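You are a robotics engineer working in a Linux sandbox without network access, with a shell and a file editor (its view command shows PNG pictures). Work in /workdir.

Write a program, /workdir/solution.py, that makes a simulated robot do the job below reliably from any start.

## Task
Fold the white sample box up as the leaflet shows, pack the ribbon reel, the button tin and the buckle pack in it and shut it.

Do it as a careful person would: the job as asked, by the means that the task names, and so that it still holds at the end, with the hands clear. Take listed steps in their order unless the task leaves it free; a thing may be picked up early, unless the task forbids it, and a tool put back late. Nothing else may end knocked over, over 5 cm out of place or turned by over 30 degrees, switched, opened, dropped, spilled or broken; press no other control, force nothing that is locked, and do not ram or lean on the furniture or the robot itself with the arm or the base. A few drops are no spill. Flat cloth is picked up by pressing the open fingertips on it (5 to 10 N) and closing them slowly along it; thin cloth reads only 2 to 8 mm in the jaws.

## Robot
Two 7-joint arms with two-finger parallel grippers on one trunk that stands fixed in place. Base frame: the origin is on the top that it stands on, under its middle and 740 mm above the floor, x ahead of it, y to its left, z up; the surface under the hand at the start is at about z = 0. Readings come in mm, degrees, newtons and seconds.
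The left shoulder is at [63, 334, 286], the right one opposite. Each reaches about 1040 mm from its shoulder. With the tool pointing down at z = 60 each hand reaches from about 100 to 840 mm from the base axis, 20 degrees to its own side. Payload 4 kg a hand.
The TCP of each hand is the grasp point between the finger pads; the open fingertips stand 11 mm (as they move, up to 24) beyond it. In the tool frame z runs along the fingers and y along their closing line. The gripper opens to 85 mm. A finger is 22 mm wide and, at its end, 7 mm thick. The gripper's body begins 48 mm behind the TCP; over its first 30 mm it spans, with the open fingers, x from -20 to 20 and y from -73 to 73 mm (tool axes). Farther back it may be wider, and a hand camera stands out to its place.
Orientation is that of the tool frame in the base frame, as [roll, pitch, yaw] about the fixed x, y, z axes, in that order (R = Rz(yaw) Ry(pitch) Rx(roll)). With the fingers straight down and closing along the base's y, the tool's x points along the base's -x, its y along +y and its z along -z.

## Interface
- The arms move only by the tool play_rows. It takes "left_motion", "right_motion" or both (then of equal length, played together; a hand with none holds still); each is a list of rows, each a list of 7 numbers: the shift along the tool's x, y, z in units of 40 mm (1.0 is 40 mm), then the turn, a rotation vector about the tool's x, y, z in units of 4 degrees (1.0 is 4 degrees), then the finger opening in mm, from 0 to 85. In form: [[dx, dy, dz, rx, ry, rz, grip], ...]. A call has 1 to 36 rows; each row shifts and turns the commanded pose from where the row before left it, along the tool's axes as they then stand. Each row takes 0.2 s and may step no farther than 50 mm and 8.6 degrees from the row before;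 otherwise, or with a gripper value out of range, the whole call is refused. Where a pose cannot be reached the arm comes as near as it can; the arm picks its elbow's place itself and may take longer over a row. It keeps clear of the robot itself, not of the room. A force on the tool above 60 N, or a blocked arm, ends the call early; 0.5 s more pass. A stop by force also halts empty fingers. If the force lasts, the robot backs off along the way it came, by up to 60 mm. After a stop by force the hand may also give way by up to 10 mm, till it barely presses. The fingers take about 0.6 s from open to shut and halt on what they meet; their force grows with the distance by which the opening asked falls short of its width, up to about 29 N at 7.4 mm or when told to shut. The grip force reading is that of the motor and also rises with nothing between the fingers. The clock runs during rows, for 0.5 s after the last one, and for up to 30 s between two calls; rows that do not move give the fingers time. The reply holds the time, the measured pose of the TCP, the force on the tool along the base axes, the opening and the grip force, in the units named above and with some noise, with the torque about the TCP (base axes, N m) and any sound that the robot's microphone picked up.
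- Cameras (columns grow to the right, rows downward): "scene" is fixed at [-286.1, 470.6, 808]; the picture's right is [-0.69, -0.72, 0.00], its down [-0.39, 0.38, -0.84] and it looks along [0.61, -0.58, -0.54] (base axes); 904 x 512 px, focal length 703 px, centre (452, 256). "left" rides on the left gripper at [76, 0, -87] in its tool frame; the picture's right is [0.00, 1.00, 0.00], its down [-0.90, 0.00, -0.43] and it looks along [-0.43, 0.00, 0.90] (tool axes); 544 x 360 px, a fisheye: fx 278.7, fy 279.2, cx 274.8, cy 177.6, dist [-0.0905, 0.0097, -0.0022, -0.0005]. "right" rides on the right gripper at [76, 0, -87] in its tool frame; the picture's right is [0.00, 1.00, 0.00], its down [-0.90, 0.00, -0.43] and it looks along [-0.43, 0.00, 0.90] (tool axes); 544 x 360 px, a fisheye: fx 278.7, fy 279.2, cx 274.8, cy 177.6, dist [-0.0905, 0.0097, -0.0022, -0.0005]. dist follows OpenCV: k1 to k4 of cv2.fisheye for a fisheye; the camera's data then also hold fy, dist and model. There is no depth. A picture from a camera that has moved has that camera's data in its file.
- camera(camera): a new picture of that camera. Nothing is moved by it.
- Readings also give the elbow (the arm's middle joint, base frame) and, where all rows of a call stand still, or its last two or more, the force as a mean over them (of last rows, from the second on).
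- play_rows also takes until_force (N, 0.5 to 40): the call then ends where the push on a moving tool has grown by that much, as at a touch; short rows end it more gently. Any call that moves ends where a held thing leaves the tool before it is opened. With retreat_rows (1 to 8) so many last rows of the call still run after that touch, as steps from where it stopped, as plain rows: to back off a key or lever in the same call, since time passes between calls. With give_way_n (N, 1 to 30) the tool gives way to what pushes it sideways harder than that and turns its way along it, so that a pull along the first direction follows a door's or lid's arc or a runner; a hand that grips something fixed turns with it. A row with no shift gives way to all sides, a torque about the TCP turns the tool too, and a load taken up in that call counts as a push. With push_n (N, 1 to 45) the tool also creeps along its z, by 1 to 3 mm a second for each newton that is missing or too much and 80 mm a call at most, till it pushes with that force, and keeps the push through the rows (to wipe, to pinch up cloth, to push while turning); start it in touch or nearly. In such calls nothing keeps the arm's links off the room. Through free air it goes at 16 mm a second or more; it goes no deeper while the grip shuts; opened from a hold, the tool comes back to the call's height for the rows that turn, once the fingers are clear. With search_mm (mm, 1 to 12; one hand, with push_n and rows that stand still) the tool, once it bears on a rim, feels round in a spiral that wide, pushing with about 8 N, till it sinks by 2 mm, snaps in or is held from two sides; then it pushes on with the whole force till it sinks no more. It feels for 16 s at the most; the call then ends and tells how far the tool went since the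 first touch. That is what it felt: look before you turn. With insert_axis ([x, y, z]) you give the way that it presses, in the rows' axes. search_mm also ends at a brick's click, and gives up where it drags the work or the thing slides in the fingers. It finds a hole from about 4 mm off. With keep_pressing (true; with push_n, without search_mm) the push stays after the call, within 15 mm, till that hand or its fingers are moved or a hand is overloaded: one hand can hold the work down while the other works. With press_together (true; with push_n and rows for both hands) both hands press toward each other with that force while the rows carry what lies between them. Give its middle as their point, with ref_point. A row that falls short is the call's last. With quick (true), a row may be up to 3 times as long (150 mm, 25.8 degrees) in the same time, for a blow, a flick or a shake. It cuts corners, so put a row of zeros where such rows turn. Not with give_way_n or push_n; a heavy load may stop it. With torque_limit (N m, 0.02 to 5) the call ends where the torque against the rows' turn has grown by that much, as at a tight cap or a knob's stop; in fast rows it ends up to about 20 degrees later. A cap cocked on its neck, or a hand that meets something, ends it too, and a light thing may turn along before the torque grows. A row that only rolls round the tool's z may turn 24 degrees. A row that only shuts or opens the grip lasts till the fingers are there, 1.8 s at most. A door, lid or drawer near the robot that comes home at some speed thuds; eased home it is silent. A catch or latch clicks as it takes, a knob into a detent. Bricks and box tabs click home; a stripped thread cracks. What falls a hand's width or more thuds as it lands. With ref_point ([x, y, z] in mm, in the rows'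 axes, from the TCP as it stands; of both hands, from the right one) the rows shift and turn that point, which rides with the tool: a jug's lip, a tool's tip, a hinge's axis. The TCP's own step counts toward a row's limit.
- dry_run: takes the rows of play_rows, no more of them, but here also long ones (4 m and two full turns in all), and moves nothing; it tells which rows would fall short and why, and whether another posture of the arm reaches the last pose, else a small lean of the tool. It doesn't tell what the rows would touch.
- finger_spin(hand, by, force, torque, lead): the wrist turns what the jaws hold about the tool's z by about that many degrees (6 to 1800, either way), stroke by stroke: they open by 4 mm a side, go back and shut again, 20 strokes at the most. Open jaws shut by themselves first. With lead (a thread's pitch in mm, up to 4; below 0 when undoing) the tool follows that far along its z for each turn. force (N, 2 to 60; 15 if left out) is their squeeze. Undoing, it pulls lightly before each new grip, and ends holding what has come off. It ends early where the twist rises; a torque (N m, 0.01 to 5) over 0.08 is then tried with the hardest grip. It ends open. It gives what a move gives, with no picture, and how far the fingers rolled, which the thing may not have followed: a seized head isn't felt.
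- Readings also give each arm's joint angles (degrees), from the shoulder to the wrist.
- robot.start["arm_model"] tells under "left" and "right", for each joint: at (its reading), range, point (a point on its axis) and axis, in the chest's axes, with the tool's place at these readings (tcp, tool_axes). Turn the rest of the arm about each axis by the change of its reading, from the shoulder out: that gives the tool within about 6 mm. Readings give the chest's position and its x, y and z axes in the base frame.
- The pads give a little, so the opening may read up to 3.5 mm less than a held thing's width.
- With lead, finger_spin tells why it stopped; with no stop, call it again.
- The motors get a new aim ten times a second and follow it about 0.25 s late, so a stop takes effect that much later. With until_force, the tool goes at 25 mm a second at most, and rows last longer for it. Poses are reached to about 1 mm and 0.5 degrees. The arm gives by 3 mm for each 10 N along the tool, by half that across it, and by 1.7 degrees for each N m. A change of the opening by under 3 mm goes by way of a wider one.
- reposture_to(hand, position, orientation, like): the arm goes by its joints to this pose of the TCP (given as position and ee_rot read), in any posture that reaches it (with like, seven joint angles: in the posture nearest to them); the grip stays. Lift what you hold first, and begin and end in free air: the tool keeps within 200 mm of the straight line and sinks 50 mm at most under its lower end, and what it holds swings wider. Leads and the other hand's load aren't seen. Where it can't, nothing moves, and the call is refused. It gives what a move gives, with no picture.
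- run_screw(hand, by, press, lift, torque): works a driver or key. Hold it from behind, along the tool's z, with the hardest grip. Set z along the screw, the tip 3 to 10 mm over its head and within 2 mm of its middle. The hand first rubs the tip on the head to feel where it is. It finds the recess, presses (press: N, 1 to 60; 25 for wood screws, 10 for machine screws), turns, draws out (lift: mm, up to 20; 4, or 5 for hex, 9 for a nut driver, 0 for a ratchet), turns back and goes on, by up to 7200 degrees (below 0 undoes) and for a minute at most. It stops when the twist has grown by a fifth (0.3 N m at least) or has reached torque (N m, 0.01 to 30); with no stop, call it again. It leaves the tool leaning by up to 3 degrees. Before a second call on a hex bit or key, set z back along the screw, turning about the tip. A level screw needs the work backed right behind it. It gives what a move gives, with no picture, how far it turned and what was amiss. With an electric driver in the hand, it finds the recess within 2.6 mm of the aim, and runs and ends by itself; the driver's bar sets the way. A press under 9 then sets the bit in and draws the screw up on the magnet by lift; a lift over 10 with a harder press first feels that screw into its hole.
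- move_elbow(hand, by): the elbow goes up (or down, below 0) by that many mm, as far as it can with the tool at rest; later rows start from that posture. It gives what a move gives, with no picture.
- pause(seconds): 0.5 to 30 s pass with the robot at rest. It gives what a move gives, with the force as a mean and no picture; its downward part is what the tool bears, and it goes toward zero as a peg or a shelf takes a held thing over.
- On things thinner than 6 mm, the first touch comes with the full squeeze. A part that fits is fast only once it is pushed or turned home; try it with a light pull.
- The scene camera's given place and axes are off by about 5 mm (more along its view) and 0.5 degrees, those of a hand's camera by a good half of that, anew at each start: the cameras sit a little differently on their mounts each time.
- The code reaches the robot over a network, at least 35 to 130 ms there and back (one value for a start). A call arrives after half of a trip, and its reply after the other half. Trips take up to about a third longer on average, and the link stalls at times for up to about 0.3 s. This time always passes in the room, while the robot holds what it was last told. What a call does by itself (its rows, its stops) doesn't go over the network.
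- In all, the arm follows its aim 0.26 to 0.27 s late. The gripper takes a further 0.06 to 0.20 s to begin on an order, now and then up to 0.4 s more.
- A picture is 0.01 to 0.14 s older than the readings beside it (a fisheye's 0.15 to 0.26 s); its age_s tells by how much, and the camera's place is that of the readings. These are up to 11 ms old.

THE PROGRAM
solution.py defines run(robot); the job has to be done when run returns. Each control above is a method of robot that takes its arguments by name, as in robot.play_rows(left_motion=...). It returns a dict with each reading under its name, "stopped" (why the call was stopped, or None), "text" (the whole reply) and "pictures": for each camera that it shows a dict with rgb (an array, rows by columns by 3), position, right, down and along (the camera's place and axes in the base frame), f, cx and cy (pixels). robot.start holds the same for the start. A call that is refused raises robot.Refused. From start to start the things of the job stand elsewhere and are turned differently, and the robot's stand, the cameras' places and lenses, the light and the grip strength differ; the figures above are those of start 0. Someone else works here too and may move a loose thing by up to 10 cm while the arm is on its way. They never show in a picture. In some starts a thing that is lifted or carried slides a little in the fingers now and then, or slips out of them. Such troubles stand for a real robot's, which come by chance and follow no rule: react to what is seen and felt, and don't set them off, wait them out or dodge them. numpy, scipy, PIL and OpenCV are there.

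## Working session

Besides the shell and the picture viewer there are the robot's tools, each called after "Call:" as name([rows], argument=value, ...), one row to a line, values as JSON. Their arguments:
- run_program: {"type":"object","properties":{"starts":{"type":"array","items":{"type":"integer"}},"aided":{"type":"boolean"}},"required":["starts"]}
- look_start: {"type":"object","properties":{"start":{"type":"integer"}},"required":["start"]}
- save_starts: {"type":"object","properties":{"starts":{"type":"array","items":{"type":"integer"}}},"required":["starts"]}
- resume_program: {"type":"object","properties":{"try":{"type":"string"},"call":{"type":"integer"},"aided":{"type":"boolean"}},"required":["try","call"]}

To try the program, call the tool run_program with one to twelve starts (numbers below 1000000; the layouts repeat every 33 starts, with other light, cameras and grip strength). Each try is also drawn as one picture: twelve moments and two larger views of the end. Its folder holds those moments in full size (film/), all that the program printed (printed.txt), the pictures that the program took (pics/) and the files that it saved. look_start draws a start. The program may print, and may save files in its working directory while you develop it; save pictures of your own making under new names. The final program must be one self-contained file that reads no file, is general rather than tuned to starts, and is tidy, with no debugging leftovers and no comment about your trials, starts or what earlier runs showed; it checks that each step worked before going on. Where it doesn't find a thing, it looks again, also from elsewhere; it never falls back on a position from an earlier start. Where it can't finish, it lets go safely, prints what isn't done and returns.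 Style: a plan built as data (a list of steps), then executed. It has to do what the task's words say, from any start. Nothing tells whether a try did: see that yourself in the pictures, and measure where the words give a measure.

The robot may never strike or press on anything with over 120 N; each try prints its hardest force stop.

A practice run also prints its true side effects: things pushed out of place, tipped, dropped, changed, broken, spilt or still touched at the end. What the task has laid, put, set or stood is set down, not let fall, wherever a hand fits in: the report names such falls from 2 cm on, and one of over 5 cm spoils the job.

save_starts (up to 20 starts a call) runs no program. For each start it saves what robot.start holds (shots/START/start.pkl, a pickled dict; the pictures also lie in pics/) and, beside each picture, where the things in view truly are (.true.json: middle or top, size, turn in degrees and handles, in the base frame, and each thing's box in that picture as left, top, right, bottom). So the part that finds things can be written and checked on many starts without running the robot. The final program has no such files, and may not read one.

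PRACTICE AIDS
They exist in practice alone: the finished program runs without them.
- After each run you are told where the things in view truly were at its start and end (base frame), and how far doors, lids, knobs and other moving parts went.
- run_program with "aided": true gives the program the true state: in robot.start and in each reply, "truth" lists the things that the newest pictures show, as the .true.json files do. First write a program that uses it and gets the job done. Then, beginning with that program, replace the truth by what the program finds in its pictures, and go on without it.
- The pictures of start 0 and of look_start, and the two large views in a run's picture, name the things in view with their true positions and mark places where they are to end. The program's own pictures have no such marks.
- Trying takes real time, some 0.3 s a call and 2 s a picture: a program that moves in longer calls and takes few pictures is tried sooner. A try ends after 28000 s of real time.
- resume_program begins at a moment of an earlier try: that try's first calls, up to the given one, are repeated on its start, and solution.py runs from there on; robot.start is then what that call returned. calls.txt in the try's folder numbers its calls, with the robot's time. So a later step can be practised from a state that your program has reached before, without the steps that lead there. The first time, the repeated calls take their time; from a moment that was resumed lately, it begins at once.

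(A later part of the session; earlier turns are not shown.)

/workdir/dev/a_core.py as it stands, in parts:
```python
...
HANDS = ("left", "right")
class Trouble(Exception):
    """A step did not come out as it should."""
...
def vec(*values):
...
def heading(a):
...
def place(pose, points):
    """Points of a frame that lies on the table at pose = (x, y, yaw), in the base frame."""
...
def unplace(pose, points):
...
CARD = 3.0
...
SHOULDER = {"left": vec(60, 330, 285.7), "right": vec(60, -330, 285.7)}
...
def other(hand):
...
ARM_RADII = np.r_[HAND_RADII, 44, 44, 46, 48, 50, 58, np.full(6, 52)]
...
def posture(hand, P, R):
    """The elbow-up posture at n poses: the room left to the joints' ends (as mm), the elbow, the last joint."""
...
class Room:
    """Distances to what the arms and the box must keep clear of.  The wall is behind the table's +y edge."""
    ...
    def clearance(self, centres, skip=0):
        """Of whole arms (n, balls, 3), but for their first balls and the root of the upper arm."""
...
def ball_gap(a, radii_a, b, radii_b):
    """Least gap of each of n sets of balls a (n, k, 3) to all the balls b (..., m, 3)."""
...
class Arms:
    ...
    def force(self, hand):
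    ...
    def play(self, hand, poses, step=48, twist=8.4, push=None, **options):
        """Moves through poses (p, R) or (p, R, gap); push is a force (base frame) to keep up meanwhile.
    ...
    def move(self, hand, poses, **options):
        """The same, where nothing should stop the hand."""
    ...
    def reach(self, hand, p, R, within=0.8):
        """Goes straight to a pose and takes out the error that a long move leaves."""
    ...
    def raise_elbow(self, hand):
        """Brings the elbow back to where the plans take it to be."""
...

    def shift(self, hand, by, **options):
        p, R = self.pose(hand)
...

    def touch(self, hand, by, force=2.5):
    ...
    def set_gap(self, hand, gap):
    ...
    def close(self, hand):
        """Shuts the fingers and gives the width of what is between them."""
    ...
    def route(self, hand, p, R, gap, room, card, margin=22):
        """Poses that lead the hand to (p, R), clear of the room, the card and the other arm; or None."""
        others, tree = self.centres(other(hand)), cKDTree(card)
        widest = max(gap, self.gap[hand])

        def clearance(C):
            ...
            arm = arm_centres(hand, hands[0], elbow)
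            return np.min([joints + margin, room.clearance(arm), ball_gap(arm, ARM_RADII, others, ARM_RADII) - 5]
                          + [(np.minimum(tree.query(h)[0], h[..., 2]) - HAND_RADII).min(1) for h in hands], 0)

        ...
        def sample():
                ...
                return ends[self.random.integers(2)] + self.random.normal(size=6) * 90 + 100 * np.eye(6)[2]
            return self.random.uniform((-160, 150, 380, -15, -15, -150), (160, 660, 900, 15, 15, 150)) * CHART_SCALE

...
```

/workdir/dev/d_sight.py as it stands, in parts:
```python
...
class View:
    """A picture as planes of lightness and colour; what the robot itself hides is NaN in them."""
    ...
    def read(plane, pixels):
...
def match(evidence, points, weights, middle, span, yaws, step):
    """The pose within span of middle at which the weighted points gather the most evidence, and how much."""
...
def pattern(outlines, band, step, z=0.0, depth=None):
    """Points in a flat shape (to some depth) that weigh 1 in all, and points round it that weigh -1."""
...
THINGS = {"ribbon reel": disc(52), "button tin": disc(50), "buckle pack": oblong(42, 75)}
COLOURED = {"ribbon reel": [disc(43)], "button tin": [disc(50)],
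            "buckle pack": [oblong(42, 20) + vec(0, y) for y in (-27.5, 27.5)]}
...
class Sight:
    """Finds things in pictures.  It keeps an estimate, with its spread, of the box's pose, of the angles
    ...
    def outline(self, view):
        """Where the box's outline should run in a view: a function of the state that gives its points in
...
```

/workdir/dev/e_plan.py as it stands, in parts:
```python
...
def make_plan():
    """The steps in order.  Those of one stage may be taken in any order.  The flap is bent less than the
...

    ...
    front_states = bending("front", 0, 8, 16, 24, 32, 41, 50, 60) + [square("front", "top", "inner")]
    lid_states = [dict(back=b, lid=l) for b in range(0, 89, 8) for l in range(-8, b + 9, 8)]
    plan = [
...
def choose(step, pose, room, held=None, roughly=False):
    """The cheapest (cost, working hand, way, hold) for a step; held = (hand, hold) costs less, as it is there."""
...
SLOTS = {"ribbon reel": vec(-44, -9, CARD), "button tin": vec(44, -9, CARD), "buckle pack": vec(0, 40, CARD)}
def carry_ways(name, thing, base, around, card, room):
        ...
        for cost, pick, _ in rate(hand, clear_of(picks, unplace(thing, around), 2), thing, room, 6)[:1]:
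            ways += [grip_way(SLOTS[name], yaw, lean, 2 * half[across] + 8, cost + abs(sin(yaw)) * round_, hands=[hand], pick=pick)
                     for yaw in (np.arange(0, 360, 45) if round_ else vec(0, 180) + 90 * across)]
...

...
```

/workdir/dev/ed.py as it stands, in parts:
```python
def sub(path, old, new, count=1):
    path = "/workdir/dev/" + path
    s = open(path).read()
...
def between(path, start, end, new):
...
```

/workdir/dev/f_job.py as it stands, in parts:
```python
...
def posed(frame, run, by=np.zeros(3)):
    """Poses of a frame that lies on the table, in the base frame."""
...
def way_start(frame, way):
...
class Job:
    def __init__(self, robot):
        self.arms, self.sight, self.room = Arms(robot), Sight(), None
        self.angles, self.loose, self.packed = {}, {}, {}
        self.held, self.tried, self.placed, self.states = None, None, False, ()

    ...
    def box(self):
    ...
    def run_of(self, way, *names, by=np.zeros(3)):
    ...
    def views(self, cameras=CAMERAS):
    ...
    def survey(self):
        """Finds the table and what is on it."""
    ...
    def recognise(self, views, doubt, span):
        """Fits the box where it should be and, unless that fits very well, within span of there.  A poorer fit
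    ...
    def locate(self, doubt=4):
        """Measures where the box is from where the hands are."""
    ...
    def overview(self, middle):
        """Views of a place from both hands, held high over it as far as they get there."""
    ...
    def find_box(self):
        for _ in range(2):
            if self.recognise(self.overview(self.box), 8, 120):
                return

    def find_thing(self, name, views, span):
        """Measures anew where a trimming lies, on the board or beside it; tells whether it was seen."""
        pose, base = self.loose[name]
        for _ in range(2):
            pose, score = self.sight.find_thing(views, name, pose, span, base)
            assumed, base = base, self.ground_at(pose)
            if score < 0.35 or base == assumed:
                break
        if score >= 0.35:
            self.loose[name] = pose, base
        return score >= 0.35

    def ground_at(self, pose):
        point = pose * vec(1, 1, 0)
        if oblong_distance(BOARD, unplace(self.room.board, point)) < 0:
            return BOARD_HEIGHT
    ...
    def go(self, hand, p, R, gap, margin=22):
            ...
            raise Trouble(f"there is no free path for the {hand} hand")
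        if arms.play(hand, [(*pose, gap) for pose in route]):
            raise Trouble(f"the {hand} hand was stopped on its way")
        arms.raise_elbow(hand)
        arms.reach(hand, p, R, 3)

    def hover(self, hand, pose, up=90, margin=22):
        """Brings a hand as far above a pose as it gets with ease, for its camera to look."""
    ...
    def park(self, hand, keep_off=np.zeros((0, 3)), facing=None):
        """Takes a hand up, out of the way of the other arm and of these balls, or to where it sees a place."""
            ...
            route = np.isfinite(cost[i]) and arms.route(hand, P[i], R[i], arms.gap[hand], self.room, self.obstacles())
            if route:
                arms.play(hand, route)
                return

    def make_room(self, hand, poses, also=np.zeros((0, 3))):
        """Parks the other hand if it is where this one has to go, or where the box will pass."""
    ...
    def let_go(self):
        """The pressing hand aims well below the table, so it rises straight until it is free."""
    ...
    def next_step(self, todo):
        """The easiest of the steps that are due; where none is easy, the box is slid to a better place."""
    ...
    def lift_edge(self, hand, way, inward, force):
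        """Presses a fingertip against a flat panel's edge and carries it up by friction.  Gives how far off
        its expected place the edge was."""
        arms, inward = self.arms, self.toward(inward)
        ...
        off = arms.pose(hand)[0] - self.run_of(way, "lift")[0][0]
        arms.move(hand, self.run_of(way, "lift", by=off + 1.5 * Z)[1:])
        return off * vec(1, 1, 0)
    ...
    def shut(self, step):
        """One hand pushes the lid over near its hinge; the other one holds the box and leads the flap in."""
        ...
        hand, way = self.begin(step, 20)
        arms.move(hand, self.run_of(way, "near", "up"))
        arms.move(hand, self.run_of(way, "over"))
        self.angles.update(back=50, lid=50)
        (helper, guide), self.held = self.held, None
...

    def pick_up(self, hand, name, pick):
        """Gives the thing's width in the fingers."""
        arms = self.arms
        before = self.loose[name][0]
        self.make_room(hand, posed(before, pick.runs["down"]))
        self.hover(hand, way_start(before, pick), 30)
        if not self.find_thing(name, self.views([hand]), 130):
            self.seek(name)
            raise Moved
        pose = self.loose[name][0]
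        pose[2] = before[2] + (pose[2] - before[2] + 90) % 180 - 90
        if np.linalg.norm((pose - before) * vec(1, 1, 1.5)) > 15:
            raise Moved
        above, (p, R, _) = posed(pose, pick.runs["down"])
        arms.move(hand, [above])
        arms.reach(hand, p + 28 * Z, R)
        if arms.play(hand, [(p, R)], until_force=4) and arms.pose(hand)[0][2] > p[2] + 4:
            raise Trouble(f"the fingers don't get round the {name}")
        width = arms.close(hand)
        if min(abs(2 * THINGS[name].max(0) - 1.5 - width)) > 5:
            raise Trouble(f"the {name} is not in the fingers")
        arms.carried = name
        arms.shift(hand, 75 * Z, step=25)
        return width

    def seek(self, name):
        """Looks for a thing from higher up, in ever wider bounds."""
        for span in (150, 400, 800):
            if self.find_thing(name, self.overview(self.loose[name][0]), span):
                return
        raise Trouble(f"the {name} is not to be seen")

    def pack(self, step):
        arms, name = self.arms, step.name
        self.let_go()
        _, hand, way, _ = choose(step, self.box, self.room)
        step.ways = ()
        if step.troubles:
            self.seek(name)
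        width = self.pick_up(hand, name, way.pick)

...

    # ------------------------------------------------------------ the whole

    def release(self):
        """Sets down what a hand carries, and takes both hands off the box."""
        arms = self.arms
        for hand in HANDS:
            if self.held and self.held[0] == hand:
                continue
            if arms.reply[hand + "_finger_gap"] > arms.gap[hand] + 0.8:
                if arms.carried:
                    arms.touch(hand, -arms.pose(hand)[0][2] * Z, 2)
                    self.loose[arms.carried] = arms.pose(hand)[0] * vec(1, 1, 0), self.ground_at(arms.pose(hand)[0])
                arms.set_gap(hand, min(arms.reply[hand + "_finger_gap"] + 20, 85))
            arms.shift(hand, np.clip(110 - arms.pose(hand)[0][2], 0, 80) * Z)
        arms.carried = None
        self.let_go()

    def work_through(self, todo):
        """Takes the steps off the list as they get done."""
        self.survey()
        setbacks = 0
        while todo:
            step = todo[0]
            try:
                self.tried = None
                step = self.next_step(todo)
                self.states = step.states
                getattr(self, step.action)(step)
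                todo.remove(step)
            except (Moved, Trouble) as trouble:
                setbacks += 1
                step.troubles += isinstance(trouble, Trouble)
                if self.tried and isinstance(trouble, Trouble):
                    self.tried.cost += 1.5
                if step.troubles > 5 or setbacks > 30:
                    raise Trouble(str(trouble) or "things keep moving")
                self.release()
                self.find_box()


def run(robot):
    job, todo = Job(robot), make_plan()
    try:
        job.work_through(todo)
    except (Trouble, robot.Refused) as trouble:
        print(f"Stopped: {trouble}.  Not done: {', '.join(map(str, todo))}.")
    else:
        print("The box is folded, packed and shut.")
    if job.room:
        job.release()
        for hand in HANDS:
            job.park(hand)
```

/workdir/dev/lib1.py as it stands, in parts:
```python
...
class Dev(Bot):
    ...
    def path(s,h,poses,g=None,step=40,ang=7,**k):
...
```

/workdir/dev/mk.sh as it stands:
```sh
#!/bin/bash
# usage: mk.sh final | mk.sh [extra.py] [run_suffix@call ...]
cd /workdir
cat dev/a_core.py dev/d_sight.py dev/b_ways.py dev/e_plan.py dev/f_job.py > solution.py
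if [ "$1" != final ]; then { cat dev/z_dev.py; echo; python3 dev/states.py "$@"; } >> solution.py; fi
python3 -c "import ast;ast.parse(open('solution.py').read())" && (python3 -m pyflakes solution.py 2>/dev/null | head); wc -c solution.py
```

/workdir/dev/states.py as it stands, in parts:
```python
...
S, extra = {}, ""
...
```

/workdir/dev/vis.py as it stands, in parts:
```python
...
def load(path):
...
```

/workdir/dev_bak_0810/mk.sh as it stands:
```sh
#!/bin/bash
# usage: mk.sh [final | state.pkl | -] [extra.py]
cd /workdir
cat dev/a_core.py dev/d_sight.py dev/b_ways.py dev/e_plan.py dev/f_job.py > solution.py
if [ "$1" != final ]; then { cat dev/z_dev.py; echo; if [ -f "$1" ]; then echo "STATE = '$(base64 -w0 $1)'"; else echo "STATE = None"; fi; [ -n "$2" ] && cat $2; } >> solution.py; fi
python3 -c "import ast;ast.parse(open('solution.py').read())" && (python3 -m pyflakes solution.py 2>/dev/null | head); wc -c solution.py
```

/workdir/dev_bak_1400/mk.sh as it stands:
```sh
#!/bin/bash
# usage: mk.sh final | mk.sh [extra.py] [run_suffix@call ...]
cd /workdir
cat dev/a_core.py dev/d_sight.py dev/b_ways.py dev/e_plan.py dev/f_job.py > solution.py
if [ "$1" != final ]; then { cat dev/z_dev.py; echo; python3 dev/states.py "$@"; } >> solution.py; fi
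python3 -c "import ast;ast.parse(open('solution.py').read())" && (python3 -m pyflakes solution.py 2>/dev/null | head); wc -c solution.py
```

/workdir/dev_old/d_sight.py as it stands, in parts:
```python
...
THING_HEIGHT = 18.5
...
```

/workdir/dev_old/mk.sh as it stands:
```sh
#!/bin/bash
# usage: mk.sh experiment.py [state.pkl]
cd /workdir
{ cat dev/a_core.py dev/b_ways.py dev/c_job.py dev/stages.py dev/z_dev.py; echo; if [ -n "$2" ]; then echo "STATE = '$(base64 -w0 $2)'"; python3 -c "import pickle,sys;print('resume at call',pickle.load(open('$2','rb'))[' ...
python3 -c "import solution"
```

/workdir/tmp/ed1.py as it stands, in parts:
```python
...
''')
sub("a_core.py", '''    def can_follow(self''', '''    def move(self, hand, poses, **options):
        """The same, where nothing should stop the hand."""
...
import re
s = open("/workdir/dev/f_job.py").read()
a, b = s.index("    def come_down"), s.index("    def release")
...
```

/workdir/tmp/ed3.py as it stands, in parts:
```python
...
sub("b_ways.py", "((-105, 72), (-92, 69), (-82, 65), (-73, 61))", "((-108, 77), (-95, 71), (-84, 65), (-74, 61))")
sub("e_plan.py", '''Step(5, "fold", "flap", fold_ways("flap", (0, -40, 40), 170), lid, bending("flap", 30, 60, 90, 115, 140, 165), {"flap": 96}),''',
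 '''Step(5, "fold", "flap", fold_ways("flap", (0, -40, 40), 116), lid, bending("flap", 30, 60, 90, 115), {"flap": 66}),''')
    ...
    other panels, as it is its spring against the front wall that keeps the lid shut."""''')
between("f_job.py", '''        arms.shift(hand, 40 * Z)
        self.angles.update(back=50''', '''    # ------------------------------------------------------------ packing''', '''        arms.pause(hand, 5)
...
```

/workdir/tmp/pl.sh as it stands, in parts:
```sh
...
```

View /workdir/tmp/v.png

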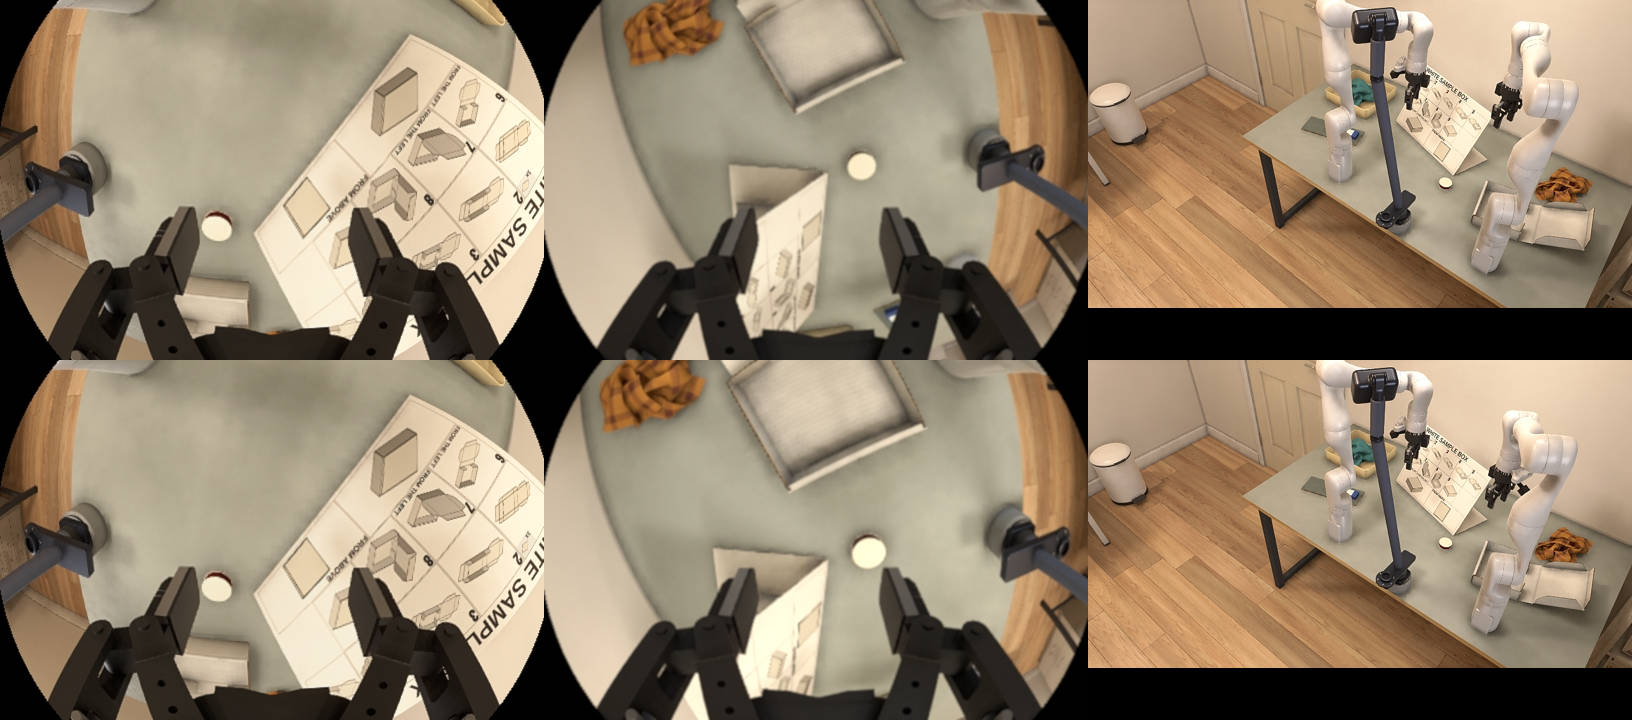

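```bash
cd /workdir; cp -r dev dev_bak_1630; python3 - <<'E'
import sys; sys.path.insert(0,'/workdir/dev')
from ed import *
# routes
sub('a_core.py', '''            return np.min([joints + margin, room.clearance(arm), ball_gap(arm, ARM_RADII, others, ARM_RADII) - 5]''',
'''            ahead = ((elbow - SHOULDER[hand]) * heading(C[:, 0])).sum(1) + 10
            return np.min([joints + margin, ahead, room.clearance(arm), ball_gap(arm, ARM_RADII, others, ARM_RADII) - 5]''')
sub('a_core.py', '''        """Poses that lead the hand to (p, R), clear of the room, the card and the other arm; or None."""''',
'''        """Poses that lead the hand to (p, R), clear of the room, the card and the other arm; or None.
        The elbow stays ahead of the shoulder, since behind it the arm may turn over into another posture."""''')
sub('a_core.py', '''self.random.uniform((-160, 150, 380,''', '''self.random.uniform((-160, 240, 380,''')
sub('a_core.py', '''    def shift(self, hand, by, **options):''', '''    def travel(self, hand, route):
        """Follows a route in stretches, as the elbow lags on a long one.  Returns whether it got to the end."""
        for start in range(0, len(route), 12):
            stretch = route[start:start + 12]
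            if self.play(hand, stretch) or np.linalg.norm(self.pose(hand)[0] - stretch[-1][0]) > 25:
                return False
            self.raise_elbow(hand)
        return True

    def shift(self, hand, by, **options):''')
sub('f_job.py', '''        if arms.play(hand, [(*pose, gap) for pose in route]):
            raise Trouble(f"the {hand} hand was stopped on its way")
        arms.raise_elbow(hand)
''', '''        if not arms.travel(hand, [(*pose, gap) for pose in route]):
            raise Trouble(f"the {hand} hand was stopped on its way")
''')
sub('f_job.py', '''            if route:
                arms.play(hand, route)
                return
''', '''            if route and arms.travel(hand, route):
                return
''')
sub('f_job.py', '''        arms.move(hand, self.run_of(way, "lift", by=off + 1.5 * Z)[1:])''', '''        arms.move(hand, self.run_of(way, "lift", by=off + 1.5 * Z)[1:], step=3)''')
sub('f_job.py', '''        """Presses a fingertip against a flat panel's edge and carries it up by friction.  Gives how far off
        its expected place the edge was."""''', '''        """Presses a fingertip against a flat panel's edge and slowly carries it up by friction.  Gives how far
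        off its expected place the edge was."""''')
sub('f_job.py', '''        arms.move(hand, self.run_of(way, "near", "up"))
        arms.move(hand, self.run_of(way, "over"))
''', '''        arms.move(hand, self.run_of(way, "near", "up"), step=25)
        if arms.force(other(hand))[2] < 6:
            raise Trouble("the box has slipped from under the holding hand")
        arms.move(hand, self.run_of(way, "over"))
''')
sub('f_job.py', '''        for _ in range(2):
            if self.recognise(self.overview(self.box), 8, 120):''', '''        for span in (120, 120, 300):
            if self.recognise(self.overview(self.box), 8, span):''')
sub('e_plan.py', '''for l in range(-8, b + 9, 8)]''', '''for l in range(-8, max(b, 32) + 9, 8)]''')

# packing
between('f_job.py', '    def pick_up(self', '    # ------------------------------------------------------------ the whole', '''    def pick_up(self, hand, name, pick):
        arms = self.arms
        before = self.loose[name][0]
        self.make_room(hand, posed(before, pick.runs["down"]))
        self.hover(hand, way_start(before, pick), 30)
        if not self.find_thing(name, self.views([hand]), 130):
            self.seek(name)
            raise Moved
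        pose = self.loose[name][0]
        pose[2] = before[2] + (pose[2] - before[2] + 90) % 180 - 90
        if np.linalg.norm((pose - before) * vec(1, 1, 1.5)) > 15:
            raise Moved
        above, (p, R, _) = run = posed(pose, pick.runs["down"])
        arms.move(hand, [above])
        arms.reach(hand, p + 28 * Z, R)
        if arms.play(hand, [(p, R)], until_force=4) and arms.pose(hand)[0][2] > p[2] + 4:
            raise Trouble(f"the fingers don't get round the {name}")
        if min(abs(2 * THINGS[name].max(0) - 1.5 - arms.close(hand))) > 5:
            raise Trouble(f"the {name} is not in the fingers")
        arms.carried, self.origin = name, (hand, run)
        arms.shift(hand, 75 * Z, step=25)

    def feel_load(self, hand):
        """Makes sure that the hand still has what it picked up."""
        arms, name = self.arms, self.arms.carried
        if name and arms.reply[hand + "_finger_gap"] < 30:
            arms.carried = None
            self.loose[name] = arms.pose(hand)[0] * vec(1, 1, 0), 0.0
            raise Trouble(f"the {name} slipped from the fingers")

    def carry_over(self, hand, run):
        self.feel_load(hand)
        self.make_room(hand, run)
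        try:
            self.hover(hand, (*run[0][:2], 0.0), 30, 40)
        finally:
            self.feel_load(hand)

    def set_down(self, hand, run):
        """Lets go of what a hand carries only once it is felt to rest."""
        arms = self.arms
        above, (p, R, gap) = run
        try:
            arms.move(hand, [above[:2]])
            arms.reach(hand, p + 22 * Z, R, 1.5)
            if not arms.touch(hand, -30 * Z, 2):
                raise Trouble(f"the {arms.carried} does not come to rest")
        finally:
            self.feel_load(hand)
        arms.set_gap(hand, gap)
        arms.carried = None
        arms.shift(hand, 90 * Z, step=25)

    def seek(self, name):
        """Looks for a thing from higher up, in ever wider bounds."""
        for span in (150, 400, 800):
            if self.find_thing(name, self.overview(self.loose[name][0]), span):
                return
        raise Trouble(f"the {name} is not to be seen")

    def pack(self, step):
        name = step.name
        self.let_go()
        _, hand, way, _ = choose(step, self.box, self.room)
        step.ways = ()
        self.pick_up(hand, name, way.pick)
        self.carry_over(hand, self.run_of(way, "down"))
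        self.locate()
        self.set_down(hand, self.run_of(way, "down"))
        self.loose[name] = np.r_[place(self.box, SLOTS[name])[:2], self.box[2] + 90], CARD
        self.find_thing(name, self.views([hand]), 60)
        pose, base = self.loose[name]
        if base != CARD:
            raise Trouble(f"the {name} is not in the box")
        self.packed[name] = np.r_[unplace(self.box, pose * vec(1, 1, 0))[:2], pose[2] - self.box[2]]
        del self.loose[name]

''')
between('f_job.py', '    def release(self', 'def run(robot', '''    def release(self):
        """Puts back what a hand carries, and takes both hands off the box."""
        arms = self.arms
        if arms.carried:
            self.carry_over(*self.origin)
            self.set_down(*self.origin)
        for hand in HANDS:
            if self.held and self.held[0] == hand:
                continue
            if arms.reply[hand + "_finger_gap"] > arms.gap[hand] + 0.8:
                arms.set_gap(hand, min(arms.reply[hand + "_finger_gap"] + 20, 85))
            arms.shift(hand, np.clip(110 - arms.pose(hand)[0][2], 0, 80) * Z)
        self.let_go()

    def start_afresh(self, step):
        self.release()
        self.find_box()
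        if step.action == "pack":
            step.ways = ()
            self.seek(step.name)

    def work_through(self, todo):
        """Takes the steps off the list as they get done."""
        self.survey()
        setbacks, upset = 0, None
        while todo:
            step, self.tried = todo[0], None
            try:
                if upset:
                    self.start_afresh(upset)
                step = self.next_step(todo)
                self.states = step.states
                getattr(self, step.action)(step)
                todo.remove(step)
                upset = None
            except (Moved, Trouble) as trouble:
                setbacks, upset = setbacks + 1, step
                step.troubles += isinstance(trouble, Trouble)
                if self.tried and isinstance(trouble, Trouble):
                    self.tried.cost += 1.5
                if step.troubles > 5 or setbacks > 30:
                    raise Trouble(str(trouble) or "things keep moving")

    def withdraw(self):
        if self.room:
            self.release()
            for hand in HANDS:
                self.park(hand)


''')
between('f_job.py', 'def run(robot', None, '') if False else None
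s=open('/workdir/dev/f_job.py').read()
s=s[:s.index('def run(robot')]+'''def run(robot):
    job, todo = Job(robot), make_plan()
    try:
        job.work_through(todo)
        print("The box is folded, packed and shut.")
    except (Trouble, robot.Refused) as trouble:
        print(f"Stopped: {trouble}.  Not done: {', '.join(map(str, todo))}.")
    try:
        job.withdraw()
    except (Trouble, robot.Refused) as trouble:
        print(f"The hands are not clear: {trouble}.")
'''
open('/workdir/dev/f_job.py','w').write(s)
sub('f_job.py', '''        self.held, self.tried, self.placed, self.states = None, None, False, ()''', '''        self.held, self.tried, self.origin, self.placed, self.states = None, None, None, False, ()''')
sub('e_plan.py', '''2 * half[across] + 8, cost''', '''2 * half[across] + 10, cost''')
E
cat dev/ed.py; sed -n '/    def find_thing/,/    def find_board/p' dev/d_sight.py; grep -n "def pack" -B2 -A3 dev/f_job.py
```

```text
def sub(path, old, new, count=1):
    path = "/workdir/dev/" + path
    s = open(path).read()
    assert s.count(old) >= 1, (path, old)
    if count == 1: assert s.count(old) == 1, (path, old, s.count(old))
    open(path, "w").write(s.replace(old, new))
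def between(path, start, end, new):
    path = "/workdir/dev/" + path
    s = open(path).read()
    a = s.index(start); b = s.index(end, a) if end else len(s)
    open(path, "w").write(s[:a] + new + s[b:])
    def find_thing(self, views, name, middle, span, base):
        """The pose of a trimming that rests at the height base."""
        evidence, top, round_ = self.evidence(views, name), base + THING_HEIGHT, len(THINGS[name]) > 4
        yaws = [0.0] if round_ else np.arange(0, 180, 12.0)
        pose, _ = match(evidence, *pattern(COLOURED[name], 20, 4, top), middle, span, yaws, 4)
        yaws = [0.0] if round_ else pose[2] + np.arange(-14, 15, 2)
        return match(evidence, *pattern(COLOURED[name], 8, 1, top - 6), pose, 14, yaws, 1)

    def find_board(self, views, middle):
526-        raise Trouble(f"the {name} is not to be seen")
527-
528:    def pack(self, step):
529-        name = step.name
530-        self.let_go()
531-        _, hand, way, _ = choose(step, self.box, self.room)
```

```bash
cd /workdir; python3 - <<'E'
import sys; sys.path.insert(0,'/workdir/dev')
from ed import *
between('d_sight.py', '    def find_thing(self', '    def find_board', '''    def find_thing(self, views, name, middle, span, base, by_colour=True):
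        """The pose of a trimming that rests at the height base, told by its colour or else by its outline."""
        evidence = self.evidence(views, name) if by_colour else self.evidence(views, "covered table", -1)
        outlines, top, round_ = COLOURED[name] if by_colour else [THINGS[name]], base + THING_HEIGHT, len(THINGS[name]) > 4
        yaws = [0.0] if round_ else np.arange(0, 180, 12.0)
        pose, _ = match(evidence, *pattern(outlines, 20, 4, top), middle, span, yaws, 4)
        yaws = [0.0] if round_ else pose[2] + np.arange(-14, 15, 2)
        pose, score = match(evidence, *pattern(outlines, 8, 1, top - 6), pose, 14, yaws, 1)
        return pose, score if by_colour else score - 0.65

''')
between('f_job.py', '    def find_thing(self', '    def ground_at', '''    def find_thing(self, name, views, span):
        """Measures anew where a trimming lies and tells whether it was seen.  One that fell may lie upside down."""
        for by_colour in (True, False) if name in self.fallen else (True,):
            pose, base = self.loose[name]
            for _ in range(2):
                pose, score = self.sight.find_thing(views, name, pose, span, base, by_colour)
                assumed, base = base, self.ground_at(pose)
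                if score < 0.35 or base == assumed:
                    break
            if score >= 0.35:
                self.loose[name] = pose, base
                return True
        return False

''')
sub('f_job.py', '''        self.angles, self.loose, self.packed = {}, {}, {}''', '''        self.angles, self.loose, self.packed, self.fallen = {}, {}, {}, set()''')
sub('f_job.py', '''            arms.carried = None
            self.loose[name] = arms.pose(hand)[0] * vec(1, 1, 0), 0.0
''', '''            arms.carried, below = None, arms.pose(hand)[0] * vec(1, 1, 0)
            self.loose[name] = below, self.ground_at(below)
            self.fallen.add(name)
''')
sub('f_job.py', '''            self.seek(name)
            raise Moved
        pose =''', '''            raise Trouble(f"the {name} is not where it was")
        pose =''')
between('f_job.py', '''        pose, base = self.loose[name]
        if base != CARD:''', '    # ------------------------------------------------------------ the whole', '''        if not self.count_as_packed(name):
            raise Trouble(f"the {name} is not in the box")

    def count_as_packed(self, name):
        """Takes a thing off the list of loose ones, if it lies in the box."""
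        if name in self.loose and self.loose[name][1] == CARD:
            pose, _ = self.loose.pop(name)
            self.packed[name] = np.r_[unplace(self.box, pose * vec(1, 1, 0))[:2], pose[2] - self.box[2]]
        return name in self.packed

''')
between('f_job.py', '    def start_afresh(self', '    def withdraw', '''    def start_afresh(self, step):
        self.release()
        self.find_box()
        if step.name in self.loose:
            step.ways = ()
            self.seek(step.name)

    def work_through(self, todo):
        """Takes the steps off the list as they get done."""
        self.survey()
        setbacks, upset = 0, None
        while todo:
            step, self.tried = todo[0], None
            try:
                if upset:
                    self.start_afresh(upset)
                step = self.next_step(todo)
                self.states = step.states
                getattr(self, step.action)(step)
                todo.remove(step)
                upset = None
            except (Moved, Trouble) as trouble:
                setbacks, upset = setbacks + 1, step
                step.troubles += isinstance(trouble, Trouble)
                if self.tried and isinstance(trouble, Trouble):
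                    self.tried.cost += 1.5
                if step.troubles > 2 and self.count_as_packed(step.name):
                    print(f"The {step.name} fell over the box and is left as it lies: {trouble}.")
                    todo.remove(step)
                elif step.troubles > 5 or setbacks > 30:
                    raise Trouble(str(trouble) or "things keep moving")

''')
E
dev/mk.sh final; cat > tmp/t20.py <<'E'
import sys, pickle, json, numpy as np
sys.path.insert(0, '/workdir'); from solution import *
from PIL import Image
d='runs/070_start55'
L=pickle.load(open(d+'/looks.pkl','rb')); S=pickle.load(open(d+'/state0712.pkl','rb'))
sight=Sight(); sight.__dict__.update(S['sight']); sight.room=Room(*S['room'])
import glob, os
print(sorted(os.listdir(d+'/pics'))[:3], [(l['count'], l['calls']) for l in L[-3:]])
seen=set()
for l in L:
    if l['count']<690 or l['count'] in seen: continue
    seen.add(l['count'])
    views=[]
    for c,cam,b in zip(l['calls'],l['cams'],l['balls']):
        f=glob.glob(f"{d}/pics/{c:03d}_{cam}.png")
        if not f: continue
        data=json.load(open(f[0][:-3]+'json')); data['rgb']=np.array(Image.open(f[0]).convert('RGB')); views.append(View(cam,data,b))
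    if not views: continue
    print(l['count'], len(views), [ (p.round(), round(float(s),2)) for p,s in [sight.find_thing(vs,n,vec(240,-58,0),sp,0,False) for vs,n,sp in ((views,'ribbon reel',150),(views,'ribbon reel',800),(views[:1],'ribbon reel',130),(views,'buckle pack',800))]],
      'elsewhere', [round(float(sight.find_thing(views,'ribbon reel',vec(*m,0),180,0,False)[1]),2) for m in ((400,-400),(300,300),(500,600),(100,-600))])
E
python3 tmp/t20.py
```

```text
99196 solution.py
['000_left.json', '000_left.png', '000_right.json'] [(778, [775, 777, 778]), (778, [775, 777, 778]), (778, [775, 777, 778])]
```

```bash
cd /workdir; ls runs/070_start55/pics | grep png | tail -50 | tr '\n' ' '; grep -E "^7(0|1)[0-9] " runs/070_start55/calls.txt | tr '\n' ';'; grep -n "pics" tmp/*.py | head -5
```

```text
732_right.png 733_scene.png 737_left.png 739_right.png 740_scene.png 742_left.png 744_right.png 745_scene.png 747_left.png 749_right.png 750_scene.png 752_left.png 754_right.png 755_scene.png 759_left.png 761_right.png 762_scene.png 764_left.png 766_right.png 767_scene.png 769_left.png 771_right.png 772_scene.png 774_left.png 776_right.png 777_scene.png 781_left.png 783_right.png 784_scene.png 786_left.png 788_right.png 789_scene.png 791_left.png 793_right.png 794_scene.png 796_left.png 798_right.png 799_scene.png 803_left.png 805_right.png 806_scene.png 808_left.png 810_right.png 811_scene.png 813_left.png 815_right.png 816_scene.png 818_left.png 820_right.png 821_scene.png 700 994.9 s camera;701 999.6 s play_rows;702 1000.1 s camera;703 1001.1 s play_rows;704 1001.6 s camera;705 1002.1 s camera;706 1003.0 s play_rows;707 1003.8 s play_rows;708 1005.7 s play_rows;709 1006.2 s camera;710 1008.6 s play_rows;711 1009.1 s camera;712 1009.6 s camera;713 1013.4 s play_rows;714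 1013.9 s camera;715 1016.4 s play_rows;716 1016.9 s camera;717 1017.4 s camera;718 1018.4 s play_rows;719 1018.9 s camera;tmp/col.py:11:        for f in sorted(glob.glob(f'runs/048_start{n}/pics/*_{cam}.png')):
tmp/col2.py:6:    f=sorted(glob.glob(f'runs/048_start{n}/pics/0[0-9][1-9]_[lr]*.png')+glob.glob(f'runs/048_start{n}/pics/010_[lr]*.png'))[k]
tmp/leaf.py:12:        c=load(f'/workdir/shots/{n}/pics/000_{cam}')
tmp/leaf.py:22:    ims.append(plane(load(f'/workdir/shots/{n}/pics/000_{cam}'),o,ex,ey,(-220,220),(-5,305),0.5))
tmp/maps.py:10:        c=load(f'/workdir/shots/{n}/pics/000_{cam}')
```

```bash
cd /workdir; sed -i 's/{c:03d}_/{c-1:03d}_/' tmp/t20.py; python3 tmp/t20.py 2>&1 | sed 's/array//g' | cut -c1-260
```

```text
['000_left.json', '000_left.png', '000_right.json'] [(778, [775, 777, 778]), (778, [775, 777, 778]), (778, [775, 777, 778])]
734 3 [(([278., -39.,   0.]), 0.54), (([278., -39.,   0.]), 0.54), (([276., -30.,   0.]), 0.59), (([277., -41., -10.]), 0.45)] elsewhere [-0.26, -0.31, -0.36, -0.23]
756 3 [(([278., -40.,   0.]), 0.46), (([278., -40.,   0.]), 0.46), (([276., -44.,   0.]), 0.69), (([274., -44., 134.]), 0.29)] elsewhere [-0.17, -0.32, -0.39, -0.18]
778 3 [(([278., -40.,   0.]), 0.49), (([278., -40.,   0.]), 0.49), (([276., -44.,   0.]), 0.68), (([277., -43., -10.]), 0.45)] elsewhere [-0.25, -0.36, -0.29, -0.42]
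```

```bash
cd /workdir; sed -i 's/score if by_colour else score - 0.65/score if by_colour else score - 0.45/' dev/d_sight.py; dev/mk.sh final; cat tmp/t7.py; time tmp/pl.sh 0 1 2 3 5 9 10 14 16 17 22 31
```

```text
99196 solution.py
exec(open('/workdir/dev/off.py').read())
t=time.time(); PLAN=make_plan(); print('plan',time.time()-t,[(s.name,len(s.ways),len(s.holds)) for s in PLAN])
def simulate(n,room,d,draw=True):
    t0=time.time(); pose=d['box'].copy(); angles={}; todo=list(PLAN); rnd=np.random.default_rng(0); log=[]; boxes=[(pose,(0,0,0))]; pts=[]
    final={k:a for s in PLAN if s.stage<7 for k,a in s.result.items()}
    names=list(THINGS)
    for s in todo:
        if s.action=='pack':
            i=names.index(s.name)
            around=np.vstack([vec(0,0,-999)]+[thing_points(k,d['things'][k],9) for k in names[i+1:]])
            card=np.vstack([raised(final)]+[thing_points(k,vec(*SLOTS[k][:2],90),3) for k in names[:i]])
            s.ways=carry_ways(s.name,d['things'][s.name],9,around,card,room)
    fresh=True
    while todo:
        stage=[s for s in todo if s.stage==todo[0].stage]
        costs=[choose(s,pose,room)[0] for s in stage]; k=int(np.argmin(costs))
        walls=bool(wall_ways(angles))
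        first=walls and fresh
        if costs[k]>(5 if walls else 8) or (first and worth(todo,pose,room)<len(todo)*(GAIN-3)):
            fresh=not walls
            legs=best_slide(todo,pose,angles,room,rnd)
            if legs:
                pose=legs[-1][2][-1]+rnd.normal(size=3)*vec(2,2,0.7); boxes.append((pose,[(255,0,0),(0,160,0),(0,0,255),(200,0,200),(0,150,200)][(len(boxes)-1)%5])); log.append('>>'+''.join(h[0].upper()+str(len(p)) for h,g,p in legs))
                pts+=[(p,boxes[-1][1]) for *_,P in legs for p in P]
                costs=[choose(s,pose,room)[0] for s in stage]; k=int(np.argmin(costs))
            if not np.isfinite(costs[k]):
                if legs and len(log)<40: continue
                log.append('STUCK '+str(stage[k])+str(len(stage[k].ways))); break
        fresh=fresh and not walls
        log.append(''.join(w[0] for w in stage[k].name.split())+f'{costs[k]:.0f}'); angles.update(stage[k].result); todo.remove(stage[k])
    print(n,f'{time.time()-t0:.0f}s',' '.join(log),flush=True)
    return draw_room(room,boxes,str(n),pts=pts)
if __name__=='__main__':
    for n in map(int,sys.argv[1:]):
        room,d=load_room(n); cv2.imwrite(f'tmp/plan{n}.png',simulate(n,room,d))
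0 58s rs1 >>R7 ls1 lfe1 rbe1 rfe1 lbe3 f1 f2 f1 lw2 rw2 b1 rr2 bt2 bp0 l2
1 45s rs1 >>R29 ls1 lbe1 lfe1 rbe1 rfe1 f1 f1 f1 lw1 rw1 b1 rr2 bt2 bp4 l2
2 24s rs4 >>L6 ls2 lfe1 rbe2 rfe2 >>L24 lbe3 f3 f3 >>R12 rw1 f2 >>R26 lw2 b2 rr2 bt2 bp2 l2
3 11s ls2 >>L3 rs1 rfe1 lbe2 lfe2 >>L35 rbe3 f1 f1 f1 lw1 rw2 b1 rr2 bt1 bp2 l2
5 30s rs1 >>L7 ls2 lbe1 rfe1 lfe2 >>L30 rbe3 f1 f1 f1 lw1 rw2 b1 rr2 bt0 bp0 l2
9 12s ls3 >>L19R13R2R21 rs2 lfe1 rfe2 >>R37 lbe1 rbe4 f4 >>L9 f2 f2 lw2 rw4 b2 rr2 bt2 bp2 l2
10 19s >>R3 rs2 >>L21 ls2 rbe1 lbe3 rfe4 >>R24 lfe2 f3 f3 f3 >>R29L4 rw2 lw3 b2 rr2 bt2 bp4 >>L4 l2
14 34s rs5 >>L7 ls2 rbe1 >>L6 rfe2 >>R43L3 lbe1 lfe3 >>R20 f3 f2 f2 >>R4 lw2 STUCK fold: right wing6
16 19s rs7 >>R9 ls2 lfe1 rbe2 rfe2 >>L24 lbe3 f3 f3 >>L21 f2 lw2 >>L7 rw2 b1 rr0 bt2 bp2 l2
17 56s rs3 >>R16 ls2 lbe1 rbe1 lfe1 rfe1 f1 f2 f1 lw2 >>L3 rw1 b1 rr0 bt0 bp0 l2
22 34s ls7 >>R26 rs2 rfe1 lfe2 >>L27 rbe1 lbe2 f1 >>R15 f2 f1 lw2 rw3 >>R6 b4 rr0 bt0 bp2 l2
31 21s >>R2 rs2 >>R2R5R2R2R2L5L8R5 ls3 rbe1 rfe4 >>L15 lbe1 lfe3 f3 f3 rw2 >>R11R8 lw2 f3 b3 rr2 bt1 bp3 >>R5 l2
real	4m8.710s
user	6m15.753s
sys	0m5.435s
```

View /workdir/tmp/plan14.png

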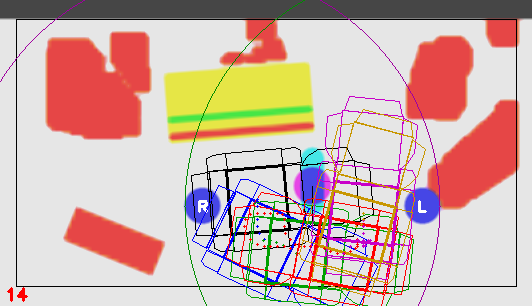

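```bash
cd /workdir; cat dev/off.py; ls runs/*start47 -d; grep -E "^== (slide|fold|swing|shut)" runs/069_start47/log.txt | cut -c1-170
```

```text
"""offline harness"""
import sys,glob,json,pickle,time,re; sys.path.insert(0,'/workdir/dev')
from layouts import *
for f in ('a_core','d_sight','b_ways','e_plan'): exec(open(f'/workdir/dev/{f}.py').read())
np.set_printoptions(precision=1,suppress=True,linewidth=200)
def data(f):
    c=json.load(open(f[:-4]+'.json')); c['rgb']=np.ascontiguousarray(cv2.imread(f)[...,::-1]); return c
CAM_AT=vec(76,0,-87); CAM_AX=np.array([[0,1,0],[-0.903,0,-0.43],[-0.43,0,0.903]])
def tool_of(c):
    R=np.array([c[k] for k in ('right','down','along')]).T@CAM_AX
    return vec(*c['position'])-R@CAM_AT,R
def balls_of(tools,gap=85):
    out=[FIXED_BALLS]
    for h,(p,R) in tools.items():
        out.append(np.c_[arm_centres(h,hand_centres(p[None],R[None],gap),posture(h,p[None],R[None])[1])[0],ARM_RADII])
    return np.vstack(out)
def survey_views(n):
    fs=sorted(glob.glob(f'/workdir/runs/048_start{n}/pics/*.png')); cs=[(f[:-4].split('_')[-1],data(f)) for f in fs]
    tools={h:tool_of(c) for h,c in cs[:2]}; views=[]
    for i,(h,c) in enumerate(cs):
        if i==3: tools['right']=tool_of(cs[6][1])
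        if h in HANDS: tools[h]=tool_of(c)
        views.append(View(h,c,balls_of(tools)))
    return views
def true_pose(T):
    b=T['white sample box']; pts=[(vec(0,0),vec(*b['centre'][:2]))]
    for k,(x,y) in {'lid':(0,219.05),'lid flap':(0,322),'inner wall':(0,-169.5),'right side':(122.25,0),'left side':(-122.25,0),'front wall':(0,-112.1),'back wall':(0,112.1),'wall top':(0,-141)}.items():
        if 'white sample box '+k in T: pts.append((vec(x,y),vec(*T['white sample box '+k]['centre'][:2])))
    a,c=(np.array(v) for v in zip(*pts)); A=(a-a.mean(0))@vec(1,0)+1j*((a-a.mean(0))@vec(0,1)); C=(c-c.mean(0))@np.array([1,1j])
    yaw=np.degrees(np.angle((C*A.conj()).sum())) if len(a)>2 else b['yaw']
    return vec(*(c.mean(0)-spin(yaw)[:2,:2]@a.mean(0)),yaw)
def diff(a,b): return vec(a[0]-b[0],a[1]-b[1],wrap(a[2]-b[2]))
SURVEYS=(33,34,35,36,38,42,43,47,49,50,55,64)
ROOMS=(0,1,2,3,5,9,10,14,16,17,22,31)
def load_room(n):
    d=pickle.load(open(f'/workdir/tmp/room{n}.pkl','rb')); return Room(d['table'],d['leaflet'],d['board'],d['clutter']),d
def draw_room(room,boxes=(),label='',scale=3.0,pts=()):
    nx,ny=int(800/scale),int(460/scale)
    G=place(room.table,np.mgrid[-nx:nx,-ny:ny,:1][...,0].transpose(1,2,0)*scale)
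    im=np.dstack([room.look_up(room.plan,G),room.look_up(room.space,G+20*Z),room.look_up(room.space,G+120*Z)]).transpose(1,0,2)[::-1]
    im=np.ascontiguousarray((np.clip(im,0,8)*20+70).astype(np.uint8))
    px=lambda p:(unplace(room.table,p)[...,:2]/scale*vec(1,-1)+vec(nx,ny))
    cv2.polylines(im,[px(place(room.table,np.c_[TABLE,np.zeros(4)])).astype(np.int32)],True,(0,0,0))
    for h in HANDS:
        cv2.circle(im,tuple(px(SHOULDER[h]).astype(int)),int(715/scale),(0,140,0) if h=='left' else (160,0,160)); cv2.putText(im,h[0].upper(),tuple(px(SHOULDER[h]).astype(int)+[-5,5]),0,0.5,(255,255,255),2)
    cv2.arrowedLine(im,tuple(px(vec(0,0,0)).astype(int)),tuple(px(vec(120,0,0)).astype(int)),(0,0,0))
    for pose,col in boxes:
        for name,(*_,o) in PANELS.items(): cv2.polylines(im,[px(place(pose,np.c_[o,np.zeros(len(o))])).astype(np.int32)],True,col,2 if name=='floor' else 1)
    for p,col in pts: cv2.circle(im,tuple(px(vec(p[0],p[1],0)).astype(int)),1,col,-1)
    cv2.putText(im,label,(5,ny*2-6),0,0.55,(0,0,255),2)
    return im
def sheet(tiles,k=3,f='/workdir/tmp/col.png'):
    while len(tiles)%k: tiles.append(tiles[0]*0)
    cv2.imwrite(f,np.vstack([np.hstack(tiles[i:i+k]) for i in range(0,len(tiles),k)]))
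def run_dir(suffix): return sorted(glob.glob(f'/workdir/runs/*{suffix}'))[-1]
def look_files(d):
    calls=[int(l.split()[0]) for l in open(d+'/calls.txt') if 'camera' in l]
    fs=[f for f in sorted(glob.glob(d+'/pics/*.png'),key=lambda f:int(f.split('/')[-1].split('_')[0])) if '/000_' not in f]
    return dict(zip(calls[-len(fs):],fs))
def load_looks(suffix):
    d=run_dir(suffix); return d,pickle.load(open(d+'/looks.pkl','rb')),look_files(d)
def views_of(l,files): return [View(c,data(files[k]),b) for c,k,b in zip(l['cams'],l['calls'],l['balls'])]
def room_of(d): return Room(*pickle.load(open(sorted(glob.glob(d+'/state*.pkl'))[0],'rb'))['room'])
def sight_of(l,true=False,room=None):
    s=Sight(); s.room=room; s.state,s.spread,s.table_green=l['state'].copy(),l['spread'].copy(),l['green']
    if true:
        for n in CREASES:
            if n in l['T']: s.state[3+CREASES.index(n)]=l['T'][n]['now']
    return s
runs/048_start47
runs/064_start47
runs/068_start47
runs/069_start47
== fold: right side at call 15, box [  40.  -162.4    5. ]
== slide left [96.5  0.  52. ] [  39.5 -162.6    5.3]->[179.5 137.4 -29.7] (16)
== fold: left side at call 66, box [179.5 137.2 -29.2]
== slide right [96.5  0.  52. ] [179.3 136.8 -29.5]->[199.3 216.8 -19.5] (5)
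== slide left [96.5 55.1 49.8] [201.  216.9 -19.9]->[ 121.   136.9 -114.9] (20) right [-96.5  45.   52. ] [ 121.   136.9 -114.9]->[ 201.    16.9 -194.9] (17)
== slide right [-96.5  45.   52. ] [ 202.    14.8 -195. ]->[122.  154.8 -85. ] (23) right [96.5 45.  52. ] [122.  154.8 -85. ]->[202.  214.8 -15. ] (15)
== fold: flap at call 336, box [203.  214.3 -14.6]
== slide right [96.5  0.  52. ] [203.6 217.5 -14.6]->[203.6 -62.5   0.4] (15)
== fold: left wing at call 389, box [203.2 -62.    0.1]
== slide right [96.5 55.1 49.8] [204.4 -61.7   0.6]->[ 124.4  138.3 -114.4] (29) right [-96.5   0.   52. ] [ 124.4  138.3 -114.4]->[ 184.4  138.3 -174.4] (13)
== fold: right wing at call 454, box [ 183.4  138.2 -174.3]
== swing up: back at call 489, box [ 183.2  140.2 -174. ]
== slide left [-96.5   0.   52. ] [ 183.3  138.6 -174. ]->[ 183.3 -221.4 -154. ] (19)
== shut: lid at call 601, box [ 184.5 -222.5 -154. ]
== shut: lid at call 618, box [ 185.  -222.9 -154.1]
```

```bash
cd /workdir; dev/mk.sh
```

```text
108640 solution.py
```

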